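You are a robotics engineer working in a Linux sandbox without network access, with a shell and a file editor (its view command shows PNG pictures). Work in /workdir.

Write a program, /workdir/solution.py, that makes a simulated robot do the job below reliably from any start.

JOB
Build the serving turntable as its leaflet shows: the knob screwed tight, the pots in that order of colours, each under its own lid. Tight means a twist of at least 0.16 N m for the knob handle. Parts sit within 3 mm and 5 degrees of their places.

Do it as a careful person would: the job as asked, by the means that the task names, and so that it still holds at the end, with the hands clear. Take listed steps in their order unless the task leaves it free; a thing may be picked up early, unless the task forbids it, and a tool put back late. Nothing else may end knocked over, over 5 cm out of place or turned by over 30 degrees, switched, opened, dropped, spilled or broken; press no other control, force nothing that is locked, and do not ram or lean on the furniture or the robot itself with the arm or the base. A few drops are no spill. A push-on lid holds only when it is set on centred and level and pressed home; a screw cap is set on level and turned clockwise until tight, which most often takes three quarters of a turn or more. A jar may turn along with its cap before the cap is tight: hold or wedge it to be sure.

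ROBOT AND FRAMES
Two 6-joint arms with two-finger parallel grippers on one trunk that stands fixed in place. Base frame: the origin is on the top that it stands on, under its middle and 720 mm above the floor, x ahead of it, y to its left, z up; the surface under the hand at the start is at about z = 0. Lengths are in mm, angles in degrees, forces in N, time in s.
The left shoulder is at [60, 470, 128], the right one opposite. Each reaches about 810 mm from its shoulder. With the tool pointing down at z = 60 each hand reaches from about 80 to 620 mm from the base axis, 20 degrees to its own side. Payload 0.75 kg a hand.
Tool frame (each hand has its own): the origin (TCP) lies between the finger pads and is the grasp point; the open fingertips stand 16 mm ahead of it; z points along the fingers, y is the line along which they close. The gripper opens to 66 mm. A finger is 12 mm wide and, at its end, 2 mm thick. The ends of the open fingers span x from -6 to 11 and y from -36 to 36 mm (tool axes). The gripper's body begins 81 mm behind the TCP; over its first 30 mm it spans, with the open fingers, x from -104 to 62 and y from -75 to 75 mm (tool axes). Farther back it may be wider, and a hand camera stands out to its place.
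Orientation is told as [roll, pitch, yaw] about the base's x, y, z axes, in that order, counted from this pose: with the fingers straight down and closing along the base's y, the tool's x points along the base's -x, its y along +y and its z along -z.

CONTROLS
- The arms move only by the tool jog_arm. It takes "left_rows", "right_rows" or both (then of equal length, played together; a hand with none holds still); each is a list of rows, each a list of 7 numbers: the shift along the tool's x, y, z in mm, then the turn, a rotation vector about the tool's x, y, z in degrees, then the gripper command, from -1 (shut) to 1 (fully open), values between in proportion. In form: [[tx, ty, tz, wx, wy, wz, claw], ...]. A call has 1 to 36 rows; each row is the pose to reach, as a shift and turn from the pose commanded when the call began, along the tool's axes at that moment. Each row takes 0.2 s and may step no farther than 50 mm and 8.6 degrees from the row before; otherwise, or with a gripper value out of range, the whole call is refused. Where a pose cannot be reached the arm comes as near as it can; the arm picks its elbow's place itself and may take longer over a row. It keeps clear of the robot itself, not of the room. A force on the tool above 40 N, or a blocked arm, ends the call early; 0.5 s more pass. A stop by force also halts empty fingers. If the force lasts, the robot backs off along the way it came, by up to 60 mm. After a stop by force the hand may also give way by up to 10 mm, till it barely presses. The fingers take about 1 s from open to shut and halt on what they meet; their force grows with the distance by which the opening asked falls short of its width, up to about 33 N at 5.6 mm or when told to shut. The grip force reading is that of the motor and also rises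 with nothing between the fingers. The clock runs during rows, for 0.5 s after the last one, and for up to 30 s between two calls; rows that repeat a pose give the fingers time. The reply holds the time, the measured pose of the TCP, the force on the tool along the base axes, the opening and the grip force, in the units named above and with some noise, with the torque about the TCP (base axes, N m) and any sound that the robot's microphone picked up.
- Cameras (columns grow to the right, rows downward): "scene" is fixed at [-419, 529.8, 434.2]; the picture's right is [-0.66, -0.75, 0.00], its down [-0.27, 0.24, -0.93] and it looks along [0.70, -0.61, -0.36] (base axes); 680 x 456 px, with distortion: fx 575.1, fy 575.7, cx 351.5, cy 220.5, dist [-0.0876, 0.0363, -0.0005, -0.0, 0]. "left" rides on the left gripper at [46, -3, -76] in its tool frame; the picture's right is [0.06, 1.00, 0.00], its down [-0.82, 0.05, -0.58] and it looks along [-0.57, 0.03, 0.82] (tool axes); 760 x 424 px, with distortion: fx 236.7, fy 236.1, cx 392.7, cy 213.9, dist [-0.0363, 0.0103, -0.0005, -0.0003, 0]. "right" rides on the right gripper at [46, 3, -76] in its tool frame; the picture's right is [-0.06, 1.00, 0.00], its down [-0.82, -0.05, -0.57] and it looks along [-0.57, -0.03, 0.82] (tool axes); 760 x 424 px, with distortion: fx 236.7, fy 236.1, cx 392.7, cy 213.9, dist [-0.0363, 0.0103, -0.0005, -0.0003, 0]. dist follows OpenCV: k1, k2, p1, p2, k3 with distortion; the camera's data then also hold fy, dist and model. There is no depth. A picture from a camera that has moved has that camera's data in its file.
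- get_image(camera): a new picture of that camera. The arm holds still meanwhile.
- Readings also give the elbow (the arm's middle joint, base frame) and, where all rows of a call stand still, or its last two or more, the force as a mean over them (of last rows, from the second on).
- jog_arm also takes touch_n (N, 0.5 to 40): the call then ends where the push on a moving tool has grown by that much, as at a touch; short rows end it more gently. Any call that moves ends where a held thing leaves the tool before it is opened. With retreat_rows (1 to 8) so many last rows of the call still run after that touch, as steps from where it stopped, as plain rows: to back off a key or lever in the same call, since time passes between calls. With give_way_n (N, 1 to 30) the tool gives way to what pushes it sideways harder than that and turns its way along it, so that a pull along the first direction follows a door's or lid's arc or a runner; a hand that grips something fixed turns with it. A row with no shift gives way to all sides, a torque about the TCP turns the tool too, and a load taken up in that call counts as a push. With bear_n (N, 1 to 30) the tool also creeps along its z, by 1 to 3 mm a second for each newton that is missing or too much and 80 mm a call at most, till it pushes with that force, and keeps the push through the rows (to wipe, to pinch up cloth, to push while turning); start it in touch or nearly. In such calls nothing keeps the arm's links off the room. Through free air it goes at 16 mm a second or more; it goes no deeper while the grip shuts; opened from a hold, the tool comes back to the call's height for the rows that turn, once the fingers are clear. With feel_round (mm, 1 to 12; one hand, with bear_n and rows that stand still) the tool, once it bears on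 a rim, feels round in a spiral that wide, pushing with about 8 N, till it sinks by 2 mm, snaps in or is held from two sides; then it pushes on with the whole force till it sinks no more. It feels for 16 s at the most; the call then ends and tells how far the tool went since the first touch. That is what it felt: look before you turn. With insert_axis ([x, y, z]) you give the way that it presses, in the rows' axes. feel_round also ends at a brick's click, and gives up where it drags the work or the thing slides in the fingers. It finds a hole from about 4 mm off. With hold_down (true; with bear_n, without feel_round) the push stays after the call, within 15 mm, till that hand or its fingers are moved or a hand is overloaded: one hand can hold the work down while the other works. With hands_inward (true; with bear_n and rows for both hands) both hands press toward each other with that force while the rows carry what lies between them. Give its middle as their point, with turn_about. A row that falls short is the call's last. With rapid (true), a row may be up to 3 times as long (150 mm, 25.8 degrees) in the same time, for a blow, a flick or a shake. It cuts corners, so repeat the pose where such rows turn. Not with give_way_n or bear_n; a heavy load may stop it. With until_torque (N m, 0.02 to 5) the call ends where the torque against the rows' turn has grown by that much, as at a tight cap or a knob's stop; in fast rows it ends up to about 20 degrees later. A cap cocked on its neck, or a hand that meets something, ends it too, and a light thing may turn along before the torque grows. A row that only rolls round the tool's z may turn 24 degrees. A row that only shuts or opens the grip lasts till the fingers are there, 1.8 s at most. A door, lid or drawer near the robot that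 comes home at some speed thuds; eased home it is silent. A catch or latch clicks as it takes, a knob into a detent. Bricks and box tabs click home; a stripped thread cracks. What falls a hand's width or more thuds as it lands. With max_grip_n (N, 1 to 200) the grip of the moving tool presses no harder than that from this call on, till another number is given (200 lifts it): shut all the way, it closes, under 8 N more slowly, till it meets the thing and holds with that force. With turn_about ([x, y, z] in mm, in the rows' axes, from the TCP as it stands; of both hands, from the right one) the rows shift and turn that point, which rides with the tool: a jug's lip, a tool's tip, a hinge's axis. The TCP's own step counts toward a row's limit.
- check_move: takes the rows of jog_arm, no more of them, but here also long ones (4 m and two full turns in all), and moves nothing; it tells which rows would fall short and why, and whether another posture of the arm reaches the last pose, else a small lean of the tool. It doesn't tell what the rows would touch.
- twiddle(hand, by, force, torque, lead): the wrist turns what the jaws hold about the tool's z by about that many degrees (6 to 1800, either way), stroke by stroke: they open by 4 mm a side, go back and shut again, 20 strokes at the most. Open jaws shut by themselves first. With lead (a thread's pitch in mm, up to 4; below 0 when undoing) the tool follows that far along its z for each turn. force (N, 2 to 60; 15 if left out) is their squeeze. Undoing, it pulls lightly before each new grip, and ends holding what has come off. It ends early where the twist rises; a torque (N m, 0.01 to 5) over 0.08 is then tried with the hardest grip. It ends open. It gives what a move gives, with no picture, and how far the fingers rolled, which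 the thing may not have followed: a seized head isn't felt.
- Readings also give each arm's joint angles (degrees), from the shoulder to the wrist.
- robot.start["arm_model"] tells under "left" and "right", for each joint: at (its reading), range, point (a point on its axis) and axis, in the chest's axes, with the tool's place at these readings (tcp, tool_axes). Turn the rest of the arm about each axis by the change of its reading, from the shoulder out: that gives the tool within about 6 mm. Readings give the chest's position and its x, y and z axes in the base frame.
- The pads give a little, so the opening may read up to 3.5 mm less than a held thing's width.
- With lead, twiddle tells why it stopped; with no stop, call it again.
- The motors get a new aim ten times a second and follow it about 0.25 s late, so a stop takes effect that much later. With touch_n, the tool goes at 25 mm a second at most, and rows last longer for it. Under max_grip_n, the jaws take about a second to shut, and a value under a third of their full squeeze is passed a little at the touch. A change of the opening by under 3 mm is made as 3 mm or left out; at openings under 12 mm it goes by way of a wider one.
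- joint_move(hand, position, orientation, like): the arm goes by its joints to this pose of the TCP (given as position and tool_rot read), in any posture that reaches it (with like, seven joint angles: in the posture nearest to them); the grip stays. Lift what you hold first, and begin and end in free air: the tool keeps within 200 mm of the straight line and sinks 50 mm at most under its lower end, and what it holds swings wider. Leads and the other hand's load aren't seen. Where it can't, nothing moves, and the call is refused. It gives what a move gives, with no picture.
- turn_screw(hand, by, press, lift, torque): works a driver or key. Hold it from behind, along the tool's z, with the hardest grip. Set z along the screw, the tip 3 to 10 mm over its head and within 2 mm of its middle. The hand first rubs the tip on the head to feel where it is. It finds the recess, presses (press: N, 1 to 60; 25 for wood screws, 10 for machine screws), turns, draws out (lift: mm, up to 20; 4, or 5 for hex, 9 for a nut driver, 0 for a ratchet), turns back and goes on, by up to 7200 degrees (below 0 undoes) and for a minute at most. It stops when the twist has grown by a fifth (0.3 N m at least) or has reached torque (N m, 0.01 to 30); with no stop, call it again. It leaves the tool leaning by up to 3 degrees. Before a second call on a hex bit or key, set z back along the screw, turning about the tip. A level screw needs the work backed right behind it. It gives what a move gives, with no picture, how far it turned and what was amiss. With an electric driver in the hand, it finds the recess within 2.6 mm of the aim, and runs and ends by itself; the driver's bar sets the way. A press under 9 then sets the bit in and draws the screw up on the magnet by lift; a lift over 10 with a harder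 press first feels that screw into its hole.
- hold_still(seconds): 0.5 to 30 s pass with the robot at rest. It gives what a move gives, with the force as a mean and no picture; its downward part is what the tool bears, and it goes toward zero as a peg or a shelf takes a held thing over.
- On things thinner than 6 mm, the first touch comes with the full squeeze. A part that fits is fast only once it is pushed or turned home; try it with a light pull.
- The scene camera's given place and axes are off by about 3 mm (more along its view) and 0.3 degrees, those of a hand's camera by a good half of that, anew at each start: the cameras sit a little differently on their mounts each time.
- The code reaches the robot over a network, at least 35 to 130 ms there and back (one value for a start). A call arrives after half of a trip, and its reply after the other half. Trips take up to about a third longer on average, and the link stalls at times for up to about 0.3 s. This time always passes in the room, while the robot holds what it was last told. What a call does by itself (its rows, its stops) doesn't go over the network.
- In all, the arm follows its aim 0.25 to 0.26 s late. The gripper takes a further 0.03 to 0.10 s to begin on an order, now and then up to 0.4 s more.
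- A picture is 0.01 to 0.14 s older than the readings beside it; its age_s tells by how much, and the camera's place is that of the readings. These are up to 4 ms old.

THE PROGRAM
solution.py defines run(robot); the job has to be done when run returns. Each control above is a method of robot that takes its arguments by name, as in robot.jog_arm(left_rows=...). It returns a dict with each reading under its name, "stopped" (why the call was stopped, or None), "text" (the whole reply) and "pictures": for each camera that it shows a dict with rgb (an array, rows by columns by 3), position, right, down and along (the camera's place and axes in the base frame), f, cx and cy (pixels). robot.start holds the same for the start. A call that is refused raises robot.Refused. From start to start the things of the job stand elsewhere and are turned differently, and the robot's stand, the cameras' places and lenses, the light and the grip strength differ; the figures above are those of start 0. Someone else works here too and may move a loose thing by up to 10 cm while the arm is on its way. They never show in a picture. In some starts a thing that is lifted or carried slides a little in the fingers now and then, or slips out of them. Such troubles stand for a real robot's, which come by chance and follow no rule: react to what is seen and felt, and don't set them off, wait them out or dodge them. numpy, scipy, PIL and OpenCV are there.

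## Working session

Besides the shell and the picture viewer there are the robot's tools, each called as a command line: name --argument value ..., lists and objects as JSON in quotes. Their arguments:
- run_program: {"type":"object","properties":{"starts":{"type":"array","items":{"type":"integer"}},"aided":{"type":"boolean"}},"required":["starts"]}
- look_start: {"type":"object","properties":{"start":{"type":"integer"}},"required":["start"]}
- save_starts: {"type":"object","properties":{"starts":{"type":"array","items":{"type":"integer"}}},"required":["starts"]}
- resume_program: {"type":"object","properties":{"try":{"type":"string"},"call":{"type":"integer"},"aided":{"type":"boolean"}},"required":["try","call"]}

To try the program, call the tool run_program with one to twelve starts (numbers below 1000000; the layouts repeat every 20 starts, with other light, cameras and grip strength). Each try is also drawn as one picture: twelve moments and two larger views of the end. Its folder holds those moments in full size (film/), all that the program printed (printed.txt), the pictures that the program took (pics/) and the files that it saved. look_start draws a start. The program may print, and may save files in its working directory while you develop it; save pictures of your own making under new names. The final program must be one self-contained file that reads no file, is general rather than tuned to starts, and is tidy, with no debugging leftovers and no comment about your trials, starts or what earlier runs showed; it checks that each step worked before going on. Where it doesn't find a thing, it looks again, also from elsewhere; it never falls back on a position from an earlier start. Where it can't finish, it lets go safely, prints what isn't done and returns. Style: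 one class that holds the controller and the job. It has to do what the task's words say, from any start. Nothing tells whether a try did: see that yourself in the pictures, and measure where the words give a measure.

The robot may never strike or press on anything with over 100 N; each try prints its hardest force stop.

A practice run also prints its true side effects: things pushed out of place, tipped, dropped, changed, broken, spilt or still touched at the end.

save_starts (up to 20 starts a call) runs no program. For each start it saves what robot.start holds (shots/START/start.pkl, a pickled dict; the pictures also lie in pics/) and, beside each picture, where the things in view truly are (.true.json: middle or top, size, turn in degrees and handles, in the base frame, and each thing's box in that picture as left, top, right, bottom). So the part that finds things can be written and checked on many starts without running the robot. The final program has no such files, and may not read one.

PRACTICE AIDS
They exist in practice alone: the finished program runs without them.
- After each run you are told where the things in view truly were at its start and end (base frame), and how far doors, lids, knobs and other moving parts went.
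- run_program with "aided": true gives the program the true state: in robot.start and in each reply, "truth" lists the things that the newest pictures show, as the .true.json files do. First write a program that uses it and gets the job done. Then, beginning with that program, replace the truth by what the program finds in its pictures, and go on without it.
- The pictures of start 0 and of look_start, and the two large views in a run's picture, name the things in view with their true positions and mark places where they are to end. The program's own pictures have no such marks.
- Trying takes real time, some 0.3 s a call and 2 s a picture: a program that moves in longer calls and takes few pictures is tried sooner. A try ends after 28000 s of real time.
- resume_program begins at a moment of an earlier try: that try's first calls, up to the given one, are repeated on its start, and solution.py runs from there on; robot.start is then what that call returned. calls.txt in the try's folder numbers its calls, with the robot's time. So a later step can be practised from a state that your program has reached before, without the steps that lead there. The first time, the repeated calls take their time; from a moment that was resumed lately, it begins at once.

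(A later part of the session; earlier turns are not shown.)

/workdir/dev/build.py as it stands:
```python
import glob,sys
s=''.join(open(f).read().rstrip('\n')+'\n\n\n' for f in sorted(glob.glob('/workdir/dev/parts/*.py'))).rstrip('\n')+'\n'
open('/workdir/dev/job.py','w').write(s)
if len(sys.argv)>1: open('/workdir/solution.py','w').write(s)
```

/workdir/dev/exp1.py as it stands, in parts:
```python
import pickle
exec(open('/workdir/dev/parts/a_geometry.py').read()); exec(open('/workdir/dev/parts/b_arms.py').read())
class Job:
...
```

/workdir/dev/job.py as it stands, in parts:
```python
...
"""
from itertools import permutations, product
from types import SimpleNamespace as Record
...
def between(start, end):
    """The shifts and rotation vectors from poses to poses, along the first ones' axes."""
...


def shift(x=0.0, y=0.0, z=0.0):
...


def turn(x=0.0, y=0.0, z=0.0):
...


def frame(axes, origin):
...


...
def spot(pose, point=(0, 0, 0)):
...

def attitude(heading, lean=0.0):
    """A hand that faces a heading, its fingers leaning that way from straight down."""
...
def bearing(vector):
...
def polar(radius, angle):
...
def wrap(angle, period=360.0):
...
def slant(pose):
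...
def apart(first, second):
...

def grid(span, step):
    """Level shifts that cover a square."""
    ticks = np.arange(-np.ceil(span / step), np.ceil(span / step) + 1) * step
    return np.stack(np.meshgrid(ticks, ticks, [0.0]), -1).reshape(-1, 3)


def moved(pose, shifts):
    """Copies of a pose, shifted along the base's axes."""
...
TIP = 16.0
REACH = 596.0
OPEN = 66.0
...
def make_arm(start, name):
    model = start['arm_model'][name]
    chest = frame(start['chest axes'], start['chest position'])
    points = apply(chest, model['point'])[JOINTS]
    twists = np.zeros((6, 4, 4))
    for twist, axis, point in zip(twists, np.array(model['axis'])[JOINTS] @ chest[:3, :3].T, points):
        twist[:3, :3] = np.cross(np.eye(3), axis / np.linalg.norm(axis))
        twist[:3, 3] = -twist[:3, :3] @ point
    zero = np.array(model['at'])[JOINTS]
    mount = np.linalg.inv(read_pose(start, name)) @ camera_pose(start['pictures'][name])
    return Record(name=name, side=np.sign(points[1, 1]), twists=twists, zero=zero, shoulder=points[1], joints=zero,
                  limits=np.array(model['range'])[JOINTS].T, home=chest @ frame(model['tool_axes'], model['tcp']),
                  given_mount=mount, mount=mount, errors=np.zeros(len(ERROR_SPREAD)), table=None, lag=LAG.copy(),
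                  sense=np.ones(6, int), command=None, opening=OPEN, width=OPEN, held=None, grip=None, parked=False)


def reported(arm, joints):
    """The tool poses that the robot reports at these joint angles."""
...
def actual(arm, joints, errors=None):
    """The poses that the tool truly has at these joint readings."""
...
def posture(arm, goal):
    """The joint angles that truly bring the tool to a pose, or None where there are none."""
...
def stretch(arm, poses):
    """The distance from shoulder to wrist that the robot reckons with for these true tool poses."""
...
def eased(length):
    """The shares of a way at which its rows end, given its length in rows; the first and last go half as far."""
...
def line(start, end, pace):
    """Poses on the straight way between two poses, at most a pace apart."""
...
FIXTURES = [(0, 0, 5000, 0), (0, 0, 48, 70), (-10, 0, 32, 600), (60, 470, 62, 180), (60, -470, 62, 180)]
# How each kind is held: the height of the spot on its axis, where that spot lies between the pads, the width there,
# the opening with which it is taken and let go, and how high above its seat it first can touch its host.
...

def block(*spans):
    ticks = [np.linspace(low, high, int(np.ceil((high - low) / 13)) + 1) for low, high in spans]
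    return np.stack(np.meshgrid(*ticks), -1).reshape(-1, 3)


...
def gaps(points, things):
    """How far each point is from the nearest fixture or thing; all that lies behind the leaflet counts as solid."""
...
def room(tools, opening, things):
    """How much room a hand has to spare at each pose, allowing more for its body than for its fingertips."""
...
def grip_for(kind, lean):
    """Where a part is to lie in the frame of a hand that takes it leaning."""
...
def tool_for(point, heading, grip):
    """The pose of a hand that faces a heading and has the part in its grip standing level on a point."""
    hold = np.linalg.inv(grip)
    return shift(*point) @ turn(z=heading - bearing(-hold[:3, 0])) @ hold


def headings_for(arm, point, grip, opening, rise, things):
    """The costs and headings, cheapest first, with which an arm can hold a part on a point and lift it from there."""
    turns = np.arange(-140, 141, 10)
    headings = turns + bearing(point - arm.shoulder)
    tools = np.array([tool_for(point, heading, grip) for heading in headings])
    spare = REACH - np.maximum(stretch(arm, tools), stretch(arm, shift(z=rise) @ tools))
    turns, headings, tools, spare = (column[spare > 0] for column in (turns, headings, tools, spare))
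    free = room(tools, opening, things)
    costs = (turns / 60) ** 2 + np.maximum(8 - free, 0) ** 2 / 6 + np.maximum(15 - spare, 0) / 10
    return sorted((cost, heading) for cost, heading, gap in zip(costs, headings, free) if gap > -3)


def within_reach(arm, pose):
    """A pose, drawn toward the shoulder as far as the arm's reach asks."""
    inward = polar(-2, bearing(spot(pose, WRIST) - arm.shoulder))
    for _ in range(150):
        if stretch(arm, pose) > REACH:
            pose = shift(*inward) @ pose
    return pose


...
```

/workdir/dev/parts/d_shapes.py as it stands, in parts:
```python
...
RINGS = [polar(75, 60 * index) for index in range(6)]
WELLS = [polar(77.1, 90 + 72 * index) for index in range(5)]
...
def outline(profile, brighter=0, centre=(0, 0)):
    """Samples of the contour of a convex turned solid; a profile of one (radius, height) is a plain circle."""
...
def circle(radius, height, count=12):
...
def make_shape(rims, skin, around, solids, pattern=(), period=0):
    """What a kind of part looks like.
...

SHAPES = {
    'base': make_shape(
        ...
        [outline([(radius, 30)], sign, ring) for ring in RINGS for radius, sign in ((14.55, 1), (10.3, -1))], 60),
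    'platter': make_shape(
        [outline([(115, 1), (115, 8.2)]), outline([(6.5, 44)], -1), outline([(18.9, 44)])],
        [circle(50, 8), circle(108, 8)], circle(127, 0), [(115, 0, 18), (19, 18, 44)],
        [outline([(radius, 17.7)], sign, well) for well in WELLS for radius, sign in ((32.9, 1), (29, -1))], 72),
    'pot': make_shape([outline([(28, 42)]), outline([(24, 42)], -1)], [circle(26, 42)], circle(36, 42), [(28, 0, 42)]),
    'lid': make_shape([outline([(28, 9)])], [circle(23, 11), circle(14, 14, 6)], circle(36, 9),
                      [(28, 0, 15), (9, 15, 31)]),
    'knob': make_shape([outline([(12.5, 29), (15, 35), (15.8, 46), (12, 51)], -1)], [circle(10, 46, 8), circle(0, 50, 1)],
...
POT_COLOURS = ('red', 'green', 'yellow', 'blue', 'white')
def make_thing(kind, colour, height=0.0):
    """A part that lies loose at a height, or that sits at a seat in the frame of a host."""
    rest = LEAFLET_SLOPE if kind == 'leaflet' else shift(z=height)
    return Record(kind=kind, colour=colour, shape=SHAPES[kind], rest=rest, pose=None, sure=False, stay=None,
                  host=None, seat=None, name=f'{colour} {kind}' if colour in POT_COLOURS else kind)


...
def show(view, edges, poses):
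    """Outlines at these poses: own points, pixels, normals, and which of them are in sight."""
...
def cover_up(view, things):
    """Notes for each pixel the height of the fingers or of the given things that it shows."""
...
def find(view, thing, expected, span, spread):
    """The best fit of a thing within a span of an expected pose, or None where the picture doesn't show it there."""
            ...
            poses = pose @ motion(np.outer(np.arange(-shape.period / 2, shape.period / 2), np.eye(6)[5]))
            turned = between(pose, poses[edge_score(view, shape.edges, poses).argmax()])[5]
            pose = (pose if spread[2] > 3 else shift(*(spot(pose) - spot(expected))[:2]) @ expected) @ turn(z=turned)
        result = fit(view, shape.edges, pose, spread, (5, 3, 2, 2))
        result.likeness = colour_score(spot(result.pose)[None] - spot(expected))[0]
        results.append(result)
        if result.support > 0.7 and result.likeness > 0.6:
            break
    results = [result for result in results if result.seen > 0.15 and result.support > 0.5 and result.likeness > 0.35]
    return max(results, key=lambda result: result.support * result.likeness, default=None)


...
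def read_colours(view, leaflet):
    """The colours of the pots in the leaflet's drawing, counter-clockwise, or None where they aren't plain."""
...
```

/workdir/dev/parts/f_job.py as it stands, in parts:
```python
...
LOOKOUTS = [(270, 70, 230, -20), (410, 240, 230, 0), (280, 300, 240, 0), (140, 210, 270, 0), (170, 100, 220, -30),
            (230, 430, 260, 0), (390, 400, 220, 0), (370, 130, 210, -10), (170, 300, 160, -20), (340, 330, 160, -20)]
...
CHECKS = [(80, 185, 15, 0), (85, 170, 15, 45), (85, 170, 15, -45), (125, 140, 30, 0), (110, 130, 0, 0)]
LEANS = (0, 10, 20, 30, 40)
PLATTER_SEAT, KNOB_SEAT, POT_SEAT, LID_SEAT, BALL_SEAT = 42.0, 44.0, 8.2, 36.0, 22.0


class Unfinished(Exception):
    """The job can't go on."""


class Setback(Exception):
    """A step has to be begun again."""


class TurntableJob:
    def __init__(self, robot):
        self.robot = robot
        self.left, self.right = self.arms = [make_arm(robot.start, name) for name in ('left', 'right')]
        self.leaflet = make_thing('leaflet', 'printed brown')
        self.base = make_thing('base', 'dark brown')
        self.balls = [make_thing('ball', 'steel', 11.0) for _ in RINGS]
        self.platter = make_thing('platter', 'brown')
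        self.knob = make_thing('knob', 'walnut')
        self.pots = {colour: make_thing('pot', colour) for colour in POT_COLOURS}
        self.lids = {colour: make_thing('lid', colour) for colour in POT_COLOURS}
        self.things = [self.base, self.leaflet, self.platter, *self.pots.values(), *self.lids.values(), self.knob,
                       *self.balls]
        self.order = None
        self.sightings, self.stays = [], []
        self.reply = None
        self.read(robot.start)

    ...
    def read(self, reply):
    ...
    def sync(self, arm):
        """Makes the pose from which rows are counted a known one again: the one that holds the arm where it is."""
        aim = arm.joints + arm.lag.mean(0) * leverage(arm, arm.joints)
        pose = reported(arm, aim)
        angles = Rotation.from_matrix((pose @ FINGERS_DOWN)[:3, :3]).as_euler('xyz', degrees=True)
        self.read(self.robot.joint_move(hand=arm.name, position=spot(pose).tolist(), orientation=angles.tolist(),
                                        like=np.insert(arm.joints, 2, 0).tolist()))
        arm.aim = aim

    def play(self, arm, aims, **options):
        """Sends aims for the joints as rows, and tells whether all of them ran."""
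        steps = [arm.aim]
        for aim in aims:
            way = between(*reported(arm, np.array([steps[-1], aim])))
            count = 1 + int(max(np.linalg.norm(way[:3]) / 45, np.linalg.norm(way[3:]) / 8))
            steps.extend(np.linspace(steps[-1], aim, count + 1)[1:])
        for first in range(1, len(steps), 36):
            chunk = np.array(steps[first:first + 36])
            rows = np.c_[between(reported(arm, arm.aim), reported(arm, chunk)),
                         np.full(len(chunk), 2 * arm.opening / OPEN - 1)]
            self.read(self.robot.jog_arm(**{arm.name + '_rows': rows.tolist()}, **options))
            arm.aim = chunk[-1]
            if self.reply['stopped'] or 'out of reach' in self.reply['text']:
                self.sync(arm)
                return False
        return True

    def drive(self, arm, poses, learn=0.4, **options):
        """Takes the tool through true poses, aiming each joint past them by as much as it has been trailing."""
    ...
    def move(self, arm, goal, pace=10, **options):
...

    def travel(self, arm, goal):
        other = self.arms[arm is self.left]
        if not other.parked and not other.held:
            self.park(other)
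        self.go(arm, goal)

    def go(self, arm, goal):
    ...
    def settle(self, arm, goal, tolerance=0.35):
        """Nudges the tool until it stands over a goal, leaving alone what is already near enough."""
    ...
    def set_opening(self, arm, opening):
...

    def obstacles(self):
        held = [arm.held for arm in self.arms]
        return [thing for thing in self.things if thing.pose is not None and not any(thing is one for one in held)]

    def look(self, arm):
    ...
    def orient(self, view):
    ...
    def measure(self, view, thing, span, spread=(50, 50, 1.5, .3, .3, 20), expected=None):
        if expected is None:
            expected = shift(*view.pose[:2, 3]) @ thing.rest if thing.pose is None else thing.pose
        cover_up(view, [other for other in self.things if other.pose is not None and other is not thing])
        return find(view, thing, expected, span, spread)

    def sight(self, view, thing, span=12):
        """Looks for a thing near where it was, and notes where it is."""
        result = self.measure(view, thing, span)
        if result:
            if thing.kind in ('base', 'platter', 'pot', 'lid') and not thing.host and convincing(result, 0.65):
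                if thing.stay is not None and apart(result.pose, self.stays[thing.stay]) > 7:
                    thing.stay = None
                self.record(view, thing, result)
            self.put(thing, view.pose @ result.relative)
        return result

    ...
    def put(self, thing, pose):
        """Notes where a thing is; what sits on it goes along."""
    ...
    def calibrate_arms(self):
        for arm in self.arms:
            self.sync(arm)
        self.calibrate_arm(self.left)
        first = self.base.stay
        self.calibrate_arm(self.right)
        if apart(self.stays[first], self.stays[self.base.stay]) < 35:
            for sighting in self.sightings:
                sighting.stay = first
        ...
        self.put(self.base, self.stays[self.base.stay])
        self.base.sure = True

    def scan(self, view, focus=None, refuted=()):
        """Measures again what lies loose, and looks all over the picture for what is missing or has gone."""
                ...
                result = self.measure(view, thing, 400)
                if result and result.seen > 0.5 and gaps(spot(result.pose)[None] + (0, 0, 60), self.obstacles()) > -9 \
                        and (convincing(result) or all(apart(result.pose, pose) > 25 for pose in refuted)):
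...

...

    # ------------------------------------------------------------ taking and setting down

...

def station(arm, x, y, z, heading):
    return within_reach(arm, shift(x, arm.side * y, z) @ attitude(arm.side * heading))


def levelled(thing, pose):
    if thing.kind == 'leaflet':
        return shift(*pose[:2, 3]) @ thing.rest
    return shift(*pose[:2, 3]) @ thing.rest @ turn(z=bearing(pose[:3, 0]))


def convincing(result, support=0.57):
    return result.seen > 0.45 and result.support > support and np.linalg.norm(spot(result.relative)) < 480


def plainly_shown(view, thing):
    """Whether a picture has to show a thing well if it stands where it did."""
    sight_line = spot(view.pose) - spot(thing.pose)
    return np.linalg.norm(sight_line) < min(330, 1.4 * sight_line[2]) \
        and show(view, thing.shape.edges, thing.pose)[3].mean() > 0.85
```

View /workdir/view/a.jpg

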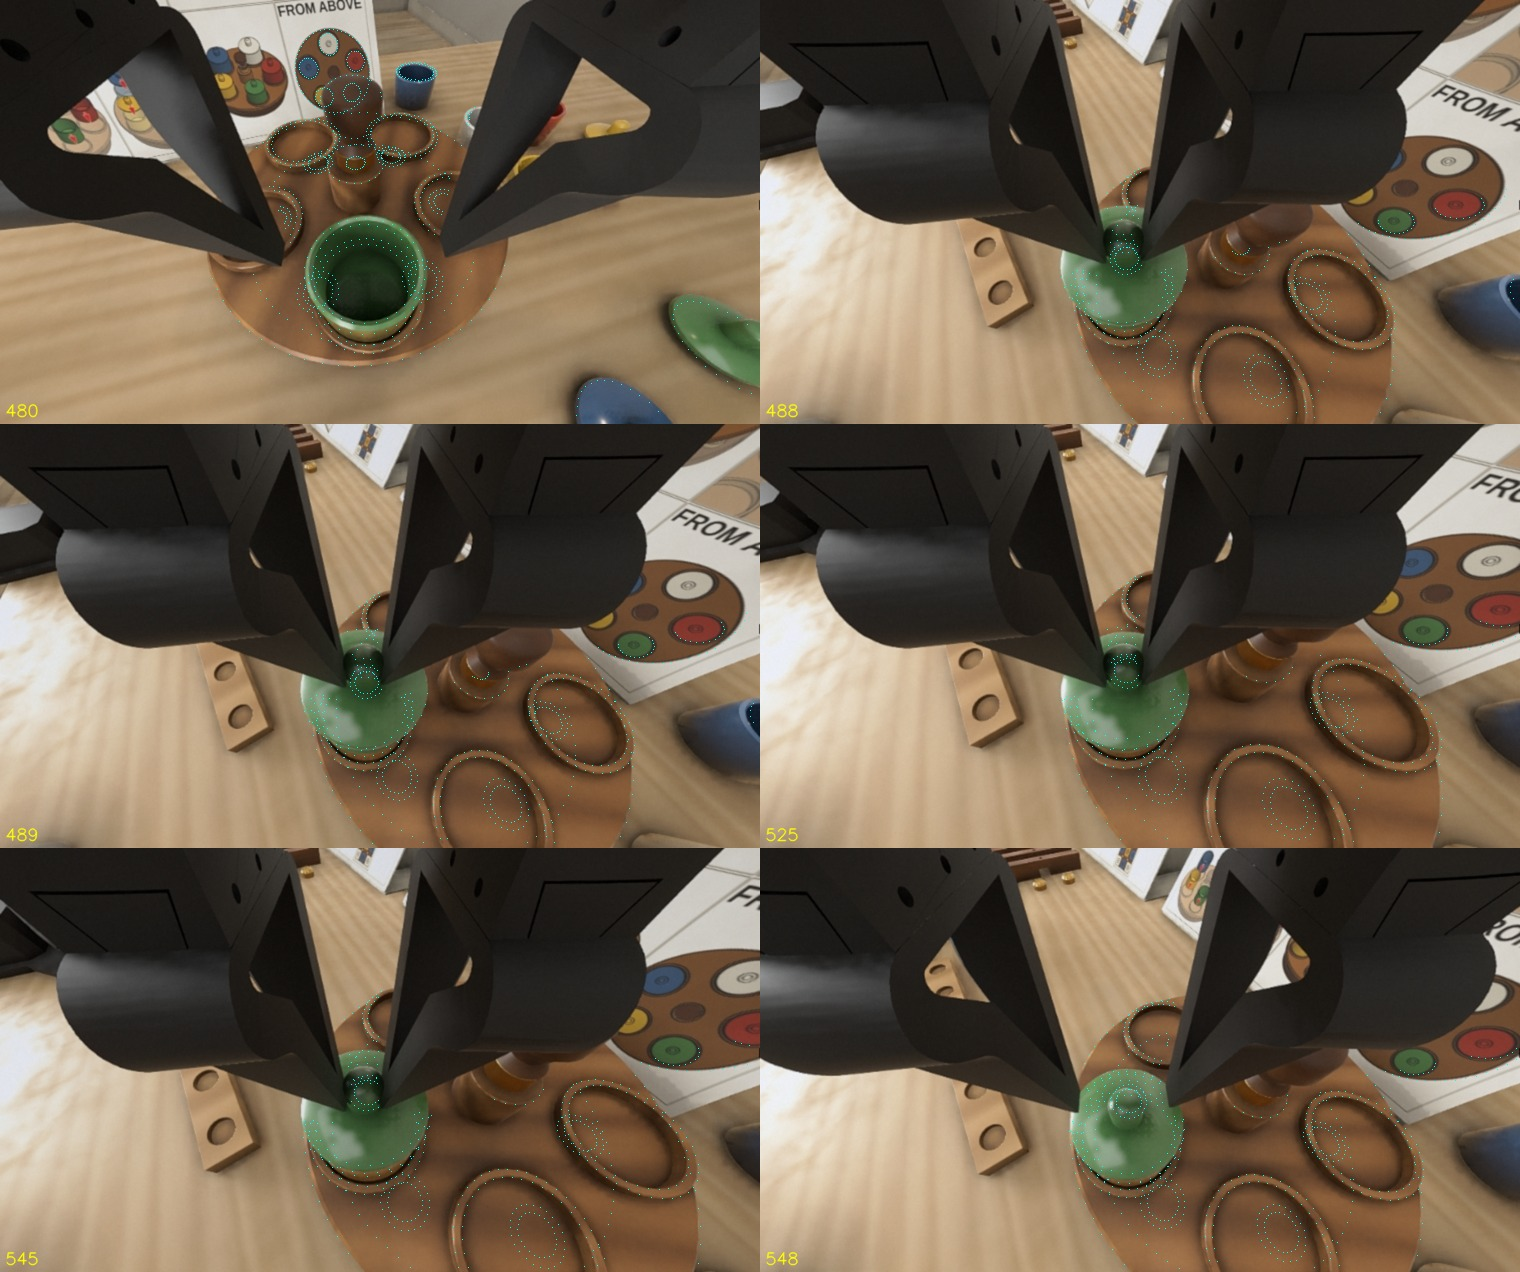

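```bash
cd /workdir/dev; grep -rhoE "STOP.*" ../runs/*/printed.txt | cut -c1-170 | sed 's/[0-9.]\+/N/g' | sort | uniq -c | sort -rn | head -8
python - <<'E'
def sub(p,pairs):
    s=open(p).read()
    for a,b in pairs:
        assert s.count(a)==1,(p,a,s.count(a))
        s=s.replace(a,b)
    open(p,'w').write(s)
sub('parts/a_geometry.py',[("""def grid(span, step):""",'''def heading_of(tool):
    return bearing(-tool[:3, 0])


def grid(span, step):''')])
sub('parts/b_arms.py',[("""sense=np.ones(6, int), command=None, opening=OPEN, width=OPEN, held=None, grip=None, parked=False)""",
"""free_lag=None, sense=np.ones(6, int), aim=None, opening=OPEN, width=OPEN, held=None, grip=None,
                  parked=False)""")])
open('parts/b_arms.py','a').write('''

def spiral(pose, radius):
    """Poses on three level, widening turns round a pose."""
    shares = np.sqrt(np.arange(1, 34) / 33)
    return moved(pose, np.c_[polar(radius * shares, 1080 * shares).T, np.zeros(33)])
''')
sub('parts/d_shapes.py',[
("""    'platter': make_shape(
        [outline([(115, 1), (115, 8.2)]), outline([(6.5, 44)], -1), outline([(18.9, 44)])],
        [circle(50, 8), circle(108, 8)], circle(127, 0), [(115, 0, 18), (19, 18, 44)],
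        [outline([(radius, 17.7)], sign, well) for well in WELLS for radius, sign in ((32.9, 1), (29, -1))], 72),
""","""    'platter': platter_shape(),
"""),
("""SHAPES = {""",'''def platter_shape(rims=()):
    """The platter, with the rims of pots or lids at the given points."""
    wells = [outline([(radius, 17.7)], sign, well) for well in WELLS for radius, sign in ((32.9, 1), (29, -1))]
    return make_shape([outline([(115, 1), (115, 8.2)]), outline([(6.5, 44)], -1), outline([(18.9, 44)])],
                      [circle(50, 8), circle(108, 8)], circle(127, 0), [(115, 0, 18), (19, 18, 44)],
                      [*wells, *(outline([(28, z)], 0, (x, y)) for x, y, z in rims)], 72)


SHAPES = {'''),
("[(28, 0, 15), (9, 15, 31)]","[(28, 0, 11), (9, 11, 31)]"),
('''    """A part that lies loose at a height, or that sits at a seat in the frame of a host."""''',
 '''    """A part. It rests level at a height; once it is placed, it goes along with a host, at a seat in its frame."""'''),
("""                  host=None, seat=None, name=f'{colour} {kind}' if colour in POT_COLOURS else kind)""",
"""                  placed=False, host=None, seat=None, origin=None, tried=[],
                  name=f'{colour} {kind}' if colour in POT_COLOURS else kind)"""),
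("""    results = [result for result in results if result.seen > 0.15 and result.support > 0.5 and result.likeness > 0.35]
""","""    results = [result for result in results if result.seen > 0.12 and result.support > 0.5
               and result.likeness > (0.22 if span < 50 and result.support > 0.65 else 0.35)]
"""),
])
s=open('parts/e_room.py').read()
a=s.index("# How each kind is held"); b=s.index("def block(")
s=s[:a]+'''LEANS = (0, 10, 20, 30, 40)
# How each kind is held: the height of the spot on its axis, where that spot lies between the pads, the width there,
# the opening with which it is taken and let go, and how far the hand may lean. How it is set in: the height above its
# seat where it first can touch, how well it is aimed, and for each narrow place the height that is aimed at and the
# height below which it has passed.
GRASPS = {
    'ball': Record(height=10, pad=(3.7, 0, 11.5), width=20, opening=38, leans=LEANS,
                   entry=2, hover=50, aim=1.2, stages=()),
    'platter': Record(height=31, pad=(4, 0, 0), width=38, opening=60, leans=LEANS,
                      entry=57, hover=14, aim=0.6, stages=((52, 55), (40, 42.5), (-2, 2.5))),
    'knob': Record(height=51, pad=(0, 0, 0), width=32, opening=48, leans=(0,),
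                   entry=12, hover=12, aim=0.6, stages=((6.5, 10.5),)),
    'pot': Record(height=33, pad=(4, 0, 0), width=56, opening=66, leans=LEANS,
                  entry=8, hover=25, aim=0.8, stages=((3, 5.5), (-2, 2.2))),
    'lid': Record(height=25, pad=(3.7, 0, 9), width=16, opening=36, leans=LEANS,
                  entry=7, hover=30, aim=0.6, stages=((3, 5.5), (-2, 2.0))),
}


'''+s[b:]
a=s.index("def headings_for("); b=s.index("def within_reach(")
s=s[:a]+'''def best_heading(arm, point, grip, opening, rise, things, tried=()):
    """The cost and heading of the best way for an arm to hold a part on a point and to lift it from there."""
    turns = np.arange(-140, 141, 10)
    tools = np.array([tool_for(point, heading, grip) for heading in turns + bearing(point - arm.shoulder)])
    spare = REACH - np.maximum(stretch(arm, tools), stretch(arm, shift(z=rise) @ tools))
    turns, tools, spare = (column[spare > 0] for column in (turns, tools, spare))
    free, headings = room(tools, opening, things), turns + bearing(point - arm.shoulder)
    costs = (turns / 60) ** 2 + np.maximum(8 - free, 0) ** 2 / 6 + np.maximum(15 - spare, 0) / 10
    costs += sum(np.abs(wrap(headings - heading)) < 25 for heading in tried)
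    for index in np.argsort(costs):
        if free[index] > -3 and posture(arm, tools[index]) is not None:
            return costs[index], headings[index]
    return np.inf, None


'''+s[b:]
s=s.replace("heading - bearing(-hold[:3, 0])","heading - heading_of(hold)")
open('parts/e_room.py','w').write(s)

s=open('parts/f_job.py').read()
a=s.index("    # ------------------------------------------------------------ taking and setting down"); b=s.index("def station(")
s=s[:a]+'''    def locate(self, view, thing):
        """Measures where a thing is now, or the turntable that bears it; looks again from higher up if need be."""
        arm = view.arm
        while thing.host:
            thing = thing.host
        if self.sight(view, thing):
            return
        start = actual(arm, arm.joints)
        self.move(arm, shift(z=15) @ start)
        self.move(arm, within_reach(arm, shift(z=70) @ start), 20)
        if not self.sight(self.look(arm), thing):
            thing.sure, self.lead = False, spot(thing.pose)
            raise Setback(f'the {thing.name} is not where it was')
        self.go(arm, start)

    def seated(self, view, thing):
        """Whether a picture shows a placed part in its seat. The seat is then noted as it is seen."""
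        result = self.measure(view, thing, 6, (5, 5, 4, 4, 4, 5))
        if not result or apart(result.pose, thing.pose) > 4.5:
            return False
        if thing.kind == 'pot':
            thing.pose = levelled(thing, result.pose)
            thing.seat = np.linalg.inv(thing.host.pose) @ thing.pose
        return thing.kind == 'ball' or abs(result.pose[2, 3] - thing.pose[2, 3]) < 3 and slant(result.pose) < 6

    def confirm(self, arm, things):
        """Checks from here, and then from elsewhere, that parts sit in their seats; those that don't are loose."""
        centre = spot(self.base.pose, (0, 0, 40 * self.platter.placed))
        for roll in (None, 0, 70, -70):
            if roll is not None:
                self.travel(arm, self.overlook(centre, arm, roll)[1])
            view = self.look(arm)
            self.sight(view, self.base.host or self.base)
            things = [thing for thing in things if not self.seated(view, thing)]
            if not things:
                return
        for thing in things:
            thing.placed, thing.host, thing.sure, self.lead = False, None, False, spot(thing.pose)
        raise Setback('not in its seat: ' + ', '.join(thing.name for thing in things))

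    # ------------------------------------------------------------ taking and setting down

    def plan(self, arm, thing, point):
        """The cost, grip and heading of the best way for an arm to take a thing and set it on a point."""
        grasp = GRASPS[thing.kind]
        others = self.obstacles(thing)
        best = (np.inf, None, None)
        for lean in grasp.leans:
            if lean / 8 < best[0]:
                grip = grip_for(thing.kind, lean)
                cost, heading = best_heading(arm, spot(thing.pose), grip, grasp.opening, hover_rise(thing), others,
                                             thing.tried)
                cost += best_heading(arm, point, grip, grasp.opening, grasp.entry + 12, others)[0] + lean / 8
                if cost < best[0]:
                    best = (cost, grip, heading)
        return best

    def approach(self, arm, thing, point):
        """Brings the open fingers round a thing, after a look from right above it."""
        grasp = GRASPS[thing.kind]
        arm.opening = grasp.opening
        for _ in range(3):
            _, grip, heading = self.plan(arm, thing, point)
            if grip is None:
                raise Setback(f'the {thing.name} is out of reach')
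            planned = thing.pose
            self.travel(arm, shift(z=hover_rise(thing)) @ tool_for(spot(planned), heading, grip))
            view = self.look(arm)
            self.locate(view, thing)
            self.scan(view, [other for other in self.obstacles(thing) if apart(other.pose, thing.pose) < 200])
            goal = tool_for(spot(thing.pose), heading, grip)
            if apart(planned, thing.pose) < 8 and room(goal, grasp.opening, self.obstacles(thing)) > -3:
                break
        else:
            raise Setback(f'the {thing.name} does not stay where it is seen')
        thing.tried.append(heading)
        above = shift(z=hover_rise(thing) - 8) @ goal
        if not self.drive(arm, [*line(actual(arm, arm.joints), above, 6), *line(above, goal, 9)]) \\
                or np.linalg.norm(between(actual(arm, arm.joints), goal)[:3]) > 7:
            raise Setback(f'the hand did not get round the {thing.name}')
        self.settle(arm, goal, 0.9)

    def shut(self, arm, thing):
        self.set_opening(arm, 0.0)
        if not grips(arm, thing):
            raise Setback(f'the {thing.name} was not gripped')

    def take(self, arm, thing, point):
        self.approach(arm, thing, point)
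        arm.grip, arm.free_lag = np.linalg.inv(actual(arm, arm.joints)) @ thing.pose, arm.lag.copy()
        arm.grip[1, 3] = 0
        arm.held, thing.origin, thing.stay = thing, thing.pose, None
        self.shut(arm, thing)
        self.move(arm, shift(z=12) @ actual(arm, arm.joints), 4)
        self.check_grip(self.look(arm))

    def check_grip(self, view):
        """Checks that the hand still holds its part, and measures how that lies in it."""
        arm = view.arm
        if not grips(arm, arm.held):
            raise Setback(f'the {arm.held.name} has slipped out')
        cover_up(view, [])
        result = find(view, arm.held, view.tool @ arm.grip, 6, (4, 4, 3, 3, 3, 5))
        if result:
            arm.grip = np.linalg.inv(view.tool) @ result.pose
            self.orient(view)
        return result

    def bring(self, arm, point):
        """Carries the held part to above a point, and tells the hand's heading there."""
        grasp = GRASPS[arm.held.kind]
        _, heading = best_heading(arm, point, arm.grip, grasp.opening, grasp.entry + 12, self.obstacles())
        if heading is None:
            raise Setback(f'the place of the {arm.held.name} is out of reach')
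        self.travel(arm, within_reach(arm, shift(z=grasp.entry + grasp.hover) @ tool_for(point, heading, arm.grip)))
        return heading

    def insert(self, arm, goal):
        """Lowers the held part into its seat, feeling round where it catches, and tells whether it is in."""
        for aim, passed in GRASPS[arm.held.kind].stages:
            pressed = shift(z=aim) @ goal
            self.move(arm, pressed, 4, learn=0)
            for radius in (2.4, 3.6):
                if grips(arm, arm.held) and rise(arm, goal) > passed:
                    self.drive(arm, spiral(pressed, radius), learn=0)
            if not grips(arm, arm.held) or rise(arm, goal) > passed:
                return False
        return True

    def set_in(self, arm, host, seat):
        """Sets the held part in a seat of a host and keeps hold of it; tells the tool's pose with the part home."""
        thing, grasp = arm.held, GRASPS[arm.held.kind]
        for _ in range(3):
            heading = self.bring(arm, spot(host.pose @ seat))
            view = self.look(arm)
            self.check_grip(view)
            if thing is not self.platter:
                self.locate(view, host)
            goal = tool_for(spot(host.pose @ seat), heading, arm.grip)
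            above = shift(z=grasp.entry + 5) @ goal
            if self.move(arm, above, 6):
                self.settle(arm, above, grasp.aim)
                if grips(arm, thing) and self.insert(arm, goal):
                    return goal
            if not grips(arm, thing):
                raise Setback(f'the {thing.name} has slipped out')
        raise Setback(f'the {thing.name} does not go in')

    def let_go(self, arm, thing):
        """Opens the fingers and lifts them clear of a thing."""
        self.set_opening(arm, GRASPS[thing.kind].opening)
        if arm.held:
            arm.held, arm.lag = None, arm.free_lag
        self.move(arm, shift(z=hover_rise(thing)) @ actual(arm, arm.joints), 8)

    def leave(self, arm, host, seat):
        """Leaves the held part in its seat."""
        thing = arm.held
        thing.placed, thing.host, thing.seat, thing.tried = True, host, seat, []
        thing.rest = shift(z=(host.pose @ seat)[2, 3])
        self.put(thing, host.pose @ seat)
        self.let_go(arm, thing)

    def put_back(self, arm):
        """Sets the held part down where it was taken from."""
        thing, point = arm.held, spot(arm.held.origin)
        goal = tool_for(point, self.bring(arm, point), arm.grip)
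        self.move(arm, shift(z=8) @ goal, 8)
        self.settle(arm, shift(z=6) @ goal, 1.2)
        self.move(arm, goal, 3, learn=0)
        self.put(thing, thing.pose)
        self.let_go(arm, thing)
        thing.pose = thing.origin

    def free_hands(self):
        """After a setback: puts back what is held, and lifts the open hands. What was handled is to be found again."""
        for arm in self.arms:
            thing = arm.held
            if thing:
                thing.sure, self.lead = False, spot(thing.origin)
                if grips(arm, thing):
                    self.put_back(arm)
                    continue
                self.lead = spot(actual(arm, arm.joints) @ arm.grip) * (1, 1, 0)
                thing.pose, arm.held, arm.lag = None, None, arm.free_lag
            if not arm.parked:
                if arm.opening == 0:
                    self.set_opening(arm, min(OPEN, max(arm.width + 14, 36)))
                tool = actual(arm, arm.joints)
                self.move(arm, within_reach(arm, shift(z=np.clip(170 - tool[2, 3], 0, 50)) @ tool))

    # ------------------------------------------------------------ the leaflet's steps

    def set_ball(self):
        """Sets a ball in the free ring that is farthest from the balls' side."""
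        seat = max(self.free_rings(), key=lambda seat: apart(self.base.pose @ seat, shift(*self.left.shoulder)))
        point = spot(self.base.pose @ seat)
        ball, arm = min(product(loose(self.balls), self.arms), key=lambda choice: self.plan(
            choice[1], choice[0], point)[0] + choice[0].pose[1, 3] / 100 + (choice[1] is self.right))
        self.take(arm, ball, point)
        self.set_in(arm, self.base, seat)
        self.leave(arm, self.base, seat)
        self.confirm(arm, [ball])

    def free_rings(self):
        seats = [shift(*ring, BALL_SEAT) for ring in RINGS]
        return [seat for seat in seats if all(apart(seat, ball.seat) > 1 for ball in self.balls if ball.placed)]

    def set_platter(self):
        seat = shift(z=PLATTER_SEAT)
        arm = min(self.arms, key=lambda arm: self.plan(arm, self.platter, spot(self.base.pose @ seat))[0])
        self.travel(arm, self.overlook(spot(self.base.pose), arm)[1])
        self.locate(self.look(arm), self.base)
        self.confirm(arm, self.balls)
        self.take(arm, self.platter, spot(self.base.pose @ seat))
        self.set_in(arm, self.base, seat)
        pose = actual(arm, arm.joints) @ arm.grip
        # From now on the platter hides the base, which is therefore reckoned from it.
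        self.base.host, self.base.seat = self.platter, np.linalg.inv(seat)
        self.platter.placed, self.platter.rest = True, seat
        self.put(self.platter, pose)
        self.let_go(arm, self.platter)
        self.locate(self.look(arm), self.platter)

    def shortfall(self):
        """How far the spindle stands beyond the reach of the right hand pointing straight down."""
        pose = self.platter.pose @ shift(z=KNOB_SEAT + GRASPS['knob'].entry + 14) @ np.linalg.inv(grip_for('knob', 0))
        return apart(pose, within_reach(self.right, pose))

    def draw_near(self):
        """Slides the turntable by its hub to where the knob can be turned with the wrist alone."""
        arm, platter = self.right, self.platter
        way = shift(*polar(self.shortfall() + 8, bearing(arm.shoulder - spot(platter.pose))))
        self.approach(arm, platter, spot(way @ platter.pose))
        self.shut(arm, platter)
        start = actual(arm, arm.joints)
        self.move(arm, way @ start, 3, learn=0)
        self.put(platter, actual(arm, arm.joints) @ np.linalg.inv(start) @ platter.pose)
        self.sync(arm)
        self.let_go(arm, platter)
        self.locate(self.look(arm), platter)

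    def start_knob(self):
        """Sets the knob on the spindle and turns it till its thread has taken."""
        arm, seat = self.right, shift(z=KNOB_SEAT)
        self.take(arm, self.knob, spot(self.platter.pose @ seat))
        goal = self.set_in(arm, self.platter, seat)
        self.roll(arm, STROKE[0], 15)
        self.press(arm, 3)
        if not self.roll(arm, STROKE[1], 12, until_torque=0.12) or not grips(arm, self.knob) or rise(arm, goal) > 10:
            self.roll(arm, STROKE[0], 12)
            raise Setback('the thread of the knob has not taken')
        self.leave(arm, self.platter, seat)

    def tighten_knob(self):
        """Screws the knob down stroke by stroke, till the wrist feels the twist that is asked for and some more."""
        arm, knob, push = self.right, self.knob, 4
        self.approach(arm, knob, spot(knob.pose))
        for _ in range(14):
            self.roll(arm, STROKE[0], 22)
            self.locate(self.look(arm), knob)
            heading = heading_of(actual(arm, arm.joints))
            self.settle(arm, tool_for(spot(knob.pose), heading, grip_for('knob', 0)), 0.7)
            self.shut(arm, knob)
            if not self.roll(arm, STROKE[1], 12, until_torque=0.12):
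                self.press(arm, push)
                self.tight, push = np.median([self.twist(arm) for _ in range(3)]) > TIGHT, min(push + 4, 16)
                self.sync(arm)
            if self.tight:
                self.let_go(arm, knob)
                return
            self.set_opening(arm, GRASPS['knob'].opening)
        raise Setback('the knob does not get tight')

    def twist(self, arm):
        self.roll(arm, min(arm.aim[5] + 10, 170), 2.5)
        return abs(self.reply[arm.name + '_ft_torque'][2])

    def fill(self, seats):
        """Sets one of the parts, each given with its host and seat; turns the platter if none of those is near."""
        arm = self.right
        poses = [host.pose @ seat for _, host, seat in seats]
        near = [apart(pose, shift(*arm.shoulder)) < NEAR for pose in poses]
        if not any(near) and self.turn_platter(poses):
            return
        costs = [self.plan(arm, thing, spot(pose))[0] + 100 * (not close)
                 for (thing, _, _), pose, close in zip(seats, poses, near)]
        thing, host, seat = seats[np.argmin(costs)]
        self.take(arm, thing, spot(host.pose @ seat))
        self.set_in(arm, host, seat)
        self.leave(arm, host, seat)
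        self.confirm(arm, [thing])

    def turn_platter(self, poses):
        """Turns the platter by one of its pots so as to bring the poses near, and tells whether there was a way."""
        arm, centre = self.right, shift(*spot(self.platter.pose))

        def spin(angle):
            return centre @ turn(z=angle) @ np.linalg.inv(centre)

        def distances(poses):
            return apart(np.array(poses), shift(*arm.shoulder))

        choices = [(np.maximum(distances(spin(angle) @ poses) - (NEAR - 25), 0).clip(0, 40).sum() + abs(angle) / 30,
                    angle, pot) for angle in range(-150, 151, 6) for pot in self.pots.values() if pot.placed
                   and distances([spin(angle * share) @ pot.pose for share in (0, 0.5, 1)]).max() < NEAR + 10
                   and distances(spin(angle) @ poses).min() < NEAR - 10]
        if not choices:
            return False
        _, angle, pot = min(choices, key=lambda choice: choice[0])
        self.approach(arm, pot, spot(pot.pose))
        self.shut(arm, pot)
        centre, start = shift(*spot(self.platter.pose)), actual(arm, arm.joints)
        self.drive(arm, [spin(angle * share) @ start for share in eased(abs(angle) / 5)], learn=0)
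        self.put(self.platter, self.platter.pose @ turn(z=heading_of(actual(arm, arm.joints)) - heading_of(start)))
        self.let_go(arm, pot)
        self.confirm(arm, [self.lids[pot.colour] if self.lids[pot.colour].placed else pot])
        return True

    def step(self):
        """Does what comes next, and tells whether the job is done."""
        if not self.calibrated:
            self.calibrate_arms()
        self.search()
        if loose(self.balls):
            self.set_ball()
        elif not self.platter.placed:
            self.set_platter()
        elif not self.tight and self.shortfall() > 0:
            self.draw_near()
        elif not self.knob.placed:
            self.start_knob()
        elif not self.tight:
            self.tighten_knob()
        elif loose(self.pots.values()):
            self.fill([(pot, self.platter, shift(*WELLS[self.order.index(pot.colour)], POT_SEAT))
                       for pot in loose(self.pots.values())])
        elif loose(self.lids.values()):
            self.fill([(lid, self.pots[lid.colour], shift(z=LID_SEAT)) for lid in loose(self.lids.values())])
        else:
            self.confirm(self.right, list(self.lids.values()))
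            return True
        return False

    def assemble(self):
        setbacks = 0
        for _ in range(90):
            try:
                if setbacks:
                    self.free_hands()
                if self.step():
                    return
                setbacks = 0
            except (Setback, self.robot.Refused) as setback:
                print(f'Setback: {setback}')
                setbacks += 1
                if setbacks > 7:
                    break
        raise Unfinished('there were too many setbacks')

    def withdraw(self):
        """Ends with both hands empty and clear of the work."""
        for action in (self.free_hands, *(partial(self.park, arm) for arm in self.arms if not arm.parked)):
            try:
                action()
            except (Setback, self.robot.Refused) as setback:
                print(f'Setback: {setback}')

    def run(self):
        try:
            self.assemble()
            print('The turntable is built.')
        except Unfinished as reason:
            parts = [thing.name for thing in loose(self.things) if thing.kind in GRASPS]
            print(f'Not done, as {reason}. Not placed: {", ".join(parts) or "nothing"}.',
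                  '' if self.tight else 'The knob is not tight.')
        self.withdraw()


def run(robot):
    TurntableJob(robot).run()
'''
helpers='''def station(arm, x, y, z, heading):
    return within_reach(arm, shift(x, arm.side * y, z) @ attitude(arm.side * heading))


def hover_rise(thing):
    """How far above its grasp a hand has to be for its fingertips to clear a thing and its neighbours."""
    grasp = GRASPS[thing.kind]
    return max(thing.shape.top + 12, 55 - thing.rest[2, 3]) - grasp.height + TIP - grasp.pad[2]


def rise(arm, pose):
    return actual(arm, arm.joints)[2, 3] - pose[2, 3]


def grips(arm, thing):
    return abs(arm.width - GRASPS[thing.kind].width + 1) < 4


def loose(things):
    return [thing for thing in things if not thing.placed]


def levelled(thing, pose):
    if thing.kind == 'leaflet':
        return shift(*pose[:2, 3]) @ thing.rest
    return shift(*pose[:2, 3]) @ thing.rest @ turn(z=bearing(pose[:3, 0]))


def convincing(result, support=0.57):
    return result.seen > 0.45 and result.support > support and np.linalg.norm(spot(result.relative)) < 480


def plainly_shown(view, thing):
    """Whether a picture has to show a thing well if it stands where it did."""
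    sight_line = spot(view.pose) - spot(thing.pose)
    return np.linalg.norm(sight_line) < min(330, 1.4 * sight_line[2]) \\
        and show(view, thing.shape.edges, thing.pose)[3].mean() > 0.85


'''
s=s.replace("class Unfinished(",helpers+"class Unfinished(")
open('parts/f_job.py','w').write(s)
sub('parts/a_geometry.py',[("from itertools import","from functools import partial\nfrom itertools import")])
sub('parts/f_job.py',[
("""LEANS = (0, 10, 20, 30, 40)
PLATTER_SEAT, KNOB_SEAT, POT_SEAT, LID_SEAT, BALL_SEAT = 42.0, 44.0, 8.2, 36.0, 22.0
""","""# How high each part sits above the foot of its host, and a ball above the table while it lies in its block.
BALL_SEAT, PLATTER_SEAT, KNOB_SEAT, POT_SEAT, LID_SEAT, BALL_BLOCK = 22.0, 42.0, 45.0, 10.0, 35.0, 11.0
# The angles of the last joint between which a stroke turns the knob.
STROKE = (-160, 135)
# The torque reading in N m at which the knob is tight: the 0.16 that is asked for, and the wrist's own friction.
TIGHT = 0.235
# The distance from the shoulder within which pots and lids are set with ease.
NEAR = 540
"""),
("make_thing('ball', 'steel', 11.0)","make_thing('ball', 'steel', BALL_BLOCK)"),
("""        self.order = None
        self.sightings, self.stays = [], []
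""","""        self.order, self.holes, self.lead = None, None, None
        self.calibrated = self.tight = False
        self.sightings, self.stays = [], []
"""),
("""        self.read(self.robot.joint_move(hand=arm.name, position=spot(pose).tolist(), orientation=angles.tolist(),
                                        like=np.insert(arm.joints, 2, 0).tolist()))
        arm.aim = aim
""","""        arm.aim = arm.joints
        self.read(self.robot.joint_move(hand=arm.name, position=spot(pose).tolist(), orientation=angles.tolist(),
                                        like=np.insert(arm.joints, 2, 0).tolist()))
        arm.aim = aim

    def send(self, arm, rows, aim, **options):
        \"\"\"Plays rows that end at an aim for the joints, and tells whether all of them ran.\"\"\"
        rows = np.c_[rows, np.full(len(rows), 2 * arm.opening / OPEN - 1)]
        self.read(self.robot.jog_arm(**{arm.name + '_rows': rows.tolist()}, **options))
        arm.aim = aim
        if self.reply['stopped'] or 'out of reach' in self.reply['text'] or 'short' in self.reply['text']:
            self.sync(arm)
            return False
        return True
"""),
("""        for first in range(1, len(steps), 36):
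            chunk = np.array(steps[first:first + 36])
            rows = np.c_[between(reported(arm, arm.aim), reported(arm, chunk)),
                         np.full(len(chunk), 2 * arm.opening / OPEN - 1)]
            self.read(self.robot.jog_arm(**{arm.name + '_rows': rows.tolist()}, **options))
            arm.aim = chunk[-1]
            if self.reply['stopped'] or 'out of reach' in self.reply['text']:
                self.sync(arm)
                return False
        return True
""","""        chunks = [np.array(steps[first:first + 36]) for first in range(1, len(steps), 36)]
        return all(self.send(arm, between(reported(arm, arm.aim), reported(arm, chunk)), chunk[-1], **options)
                   for chunk in chunks)

    def roll(self, arm, angle, pace, **options):
        \"\"\"Turns the last joint alone to an angle, and tells whether it got there.\"\"\"
        way = angle - arm.aim[5]
        turns = [*np.linspace(0, way, int(abs(way) / pace) + 2)[1:], way, way]
        return self.send(arm, np.outer(turns, np.eye(6)[5]), np.append(arm.aim[:5], angle), **options)
"""),
("""    def travel(self, arm, goal):""","""    def press(self, arm, depth):
        \"\"\"Aims the tool below what it rests on; the soft joints turn each millimetre into about a newton.\"\"\"
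        self.move(arm, shift(z=-depth) @ actual(arm, arm.joints), learn=0)

    def travel(self, arm, goal):"""),
("""    def obstacles(self):
        held = [arm.held for arm in self.arms]
        return [thing for thing in self.things if thing.pose is not None and not any(thing is one for one in held)]
""","""    def obstacles(self, target=None):
        left_out = [target, *(arm.held for arm in self.arms)]
        return [thing for thing in self.things if thing.pose is not None and all(thing is not one for one in left_out)]
"""),
("""        cover_up(view, [other for other in self.things if other.pose is not None and other is not thing])
""","""        if thing is self.platter:
            thing.shape = platter_shape([spot(pot.seat, (0, 0, 42 + 2 * self.lids[colour].placed))
                                         for colour, pot in self.pots.items() if pot.placed])
        cover_up(view, [other for other in self.things if other.pose is not None and other is not thing])
"""),
("and not thing.host and convincing(result, 0.65)","and not thing.placed and convincing(result, 0.65)"),
("""        self.base.sure = True
""","""        self.base.sure = self.calibrated = True
"""),
])
s=open('parts/f_job.py').read()
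a=s.index("    def scan("); b=s.index("    def locate(")
s=s[:a]+'''    def scan(self, view, things, focus=None, refuted=()):
        """Measures again what lies loose, and looks all over the picture for what is missing or has gone."""
        for thing in things:
            if thing.host or thing is self.leaflet and self.order:
                continue
            if thing.pose is not None:
                result = self.sight(view, thing)
                if result and convincing(result):
                    thing.sure = True
                    if thing is self.leaflet:
                        self.order = read_colours(view, result)
                elif thing is focus or not result and plainly_shown(view, thing):
                    thing.pose, thing.sure, self.lead = None, False, spot(thing.pose)
            if thing.pose is None:
                self.discover(view, thing, refuted)

    def discover(self, view, thing, refuted):
        """Looks all over a picture for a thing, at each height at which it may lie."""
        heights = {self.floor(thing, pose) for pose in (shift(x=-999), self.base.pose, *(self.holes or ()))}
        for height in heights:
            thing.rest = thing.rest if thing is self.leaflet else shift(z=height)
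            result = self.measure(view, thing, 400)
            others = [other for other in self.obstacles() if other.pose[2, 3] + other.shape.solids[0][2] > height + 3] \\
                if False else self.obstacles()
            if result and result.seen > 0.5 and self.floor(thing, result.pose) == height \\
                    and (thing.placed or gaps(spot(result.pose)[None] + (0, 0, 60), others) > -9) \\
                    and (convincing(result) or all(apart(result.pose, pose) > 25 for pose in refuted)):
                self.put(thing, result.pose)
                return

    def floor(self, thing, pose):
        """The height at which a thing rests if it lies at a place."""
        if thing.kind != 'ball':
            return PLATTER_SEAT * (thing is self.base.host)
        if self.holes is None or any(apart(pose, hole) < 9 for hole in self.holes):
            return BALL_BLOCK
        return BALL_SEAT * (self.base.pose is not None and apart(pose, self.base.pose) < 98)

    def overlook(self, point, arm=None, roll=0):
        """An arm, and a pose in free air from which its camera has a good view of a point."""
        arm = arm or min(self.arms, key=lambda arm: np.linalg.norm(point - arm.shoulder))
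        above = shift(*point) @ shift(z=160) @ turn(z=bearing(point - arm.shoulder))
        poses = [within_reach(arm, above @ shift(x=-back) @ attitude(0, back / 6) @ turn(z=roll))
                 for back in (0, 60, 120, 180)]
        return arm, max(poses, key=lambda pose: min(15, room(pose, OPEN, self.obstacles())))

    def search(self):
        """Looks from one lookout after the other, and closer at what is doubtful, till every part is found."""
        lookouts = [(arm, station(arm, *lookout)) for lookouts in (LOOKOUTS[:4], LOOKOUTS[4:])
                    for arm in (self.right, self.left) for lookout in lookouts]
        if self.holes and self.lead is not None:
            lookouts.sort(key=lambda lookout: apart(lookout[1], shift(*self.lead)))
            lookouts.insert(0, self.overlook(self.lead))
        refuted = []
        for count in range(60):
            wanted = [thing for thing in self.things if not thing.sure or thing is self.leaflet and not self.order]
            focus = next((thing for thing in wanted if thing.pose is not None), None)
            if not wanted:
                self.holes = self.holes or [ball.pose for ball in self.balls]
                return
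            if focus and (self.holes or count >= 8):
                refuted.append(focus.pose)
                arm, pose = self.overlook(spot(focus.pose))
            elif lookouts:
                focus, (arm, pose) = None, lookouts.pop(0)
            else:
                break
            arm.opening = OPEN
            try:
                self.travel(arm, pose)
            except Setback:
                pass
            self.scan(self.look(arm), self.things, focus, refuted)
        raise Unfinished('these were not found: ' + ', '.join(thing.name for thing in wanted))

'''+s[b:]
s=s.replace("""            others = [other for other in self.obstacles() if other.pose[2, 3] + other.shape.solids[0][2] > height + 3] \\
                if False else self.obstacles()
""","").replace("(0, 0, 60), others) > -9","(0, 0, 60), self.obstacles()) > -9")
s=s.replace("""        heights = {self.floor(thing, pose) for pose in (shift(x=-999), self.base.pose, *(self.holes or ()))}
        for height in heights:""","""        for height in (BALL_BLOCK, 0, BALL_SEAT) if thing.kind == 'ball' and self.holes else [self.floor(thing, None)]:""")
open('parts/f_job.py','w').write(s)
E
python build.py; python -c "import job"; wc -l job.py
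```

```text
     12 STOP der); short by N mm and N degrees)
      9 STOP lder); short by N mm and N degrees)
      2 STOP the arm has no room for the strokes
      1 STOP stopped in row N (right hand): the torque grew by the amount asked; the commanded pose is now the measured one
      1 STOP stopped in row N (left hand): it sank and bears again, or is held from two sides; the commanded pose is now the measured one | e the first touch: [N, -N, -N] 
1444 job.py
```

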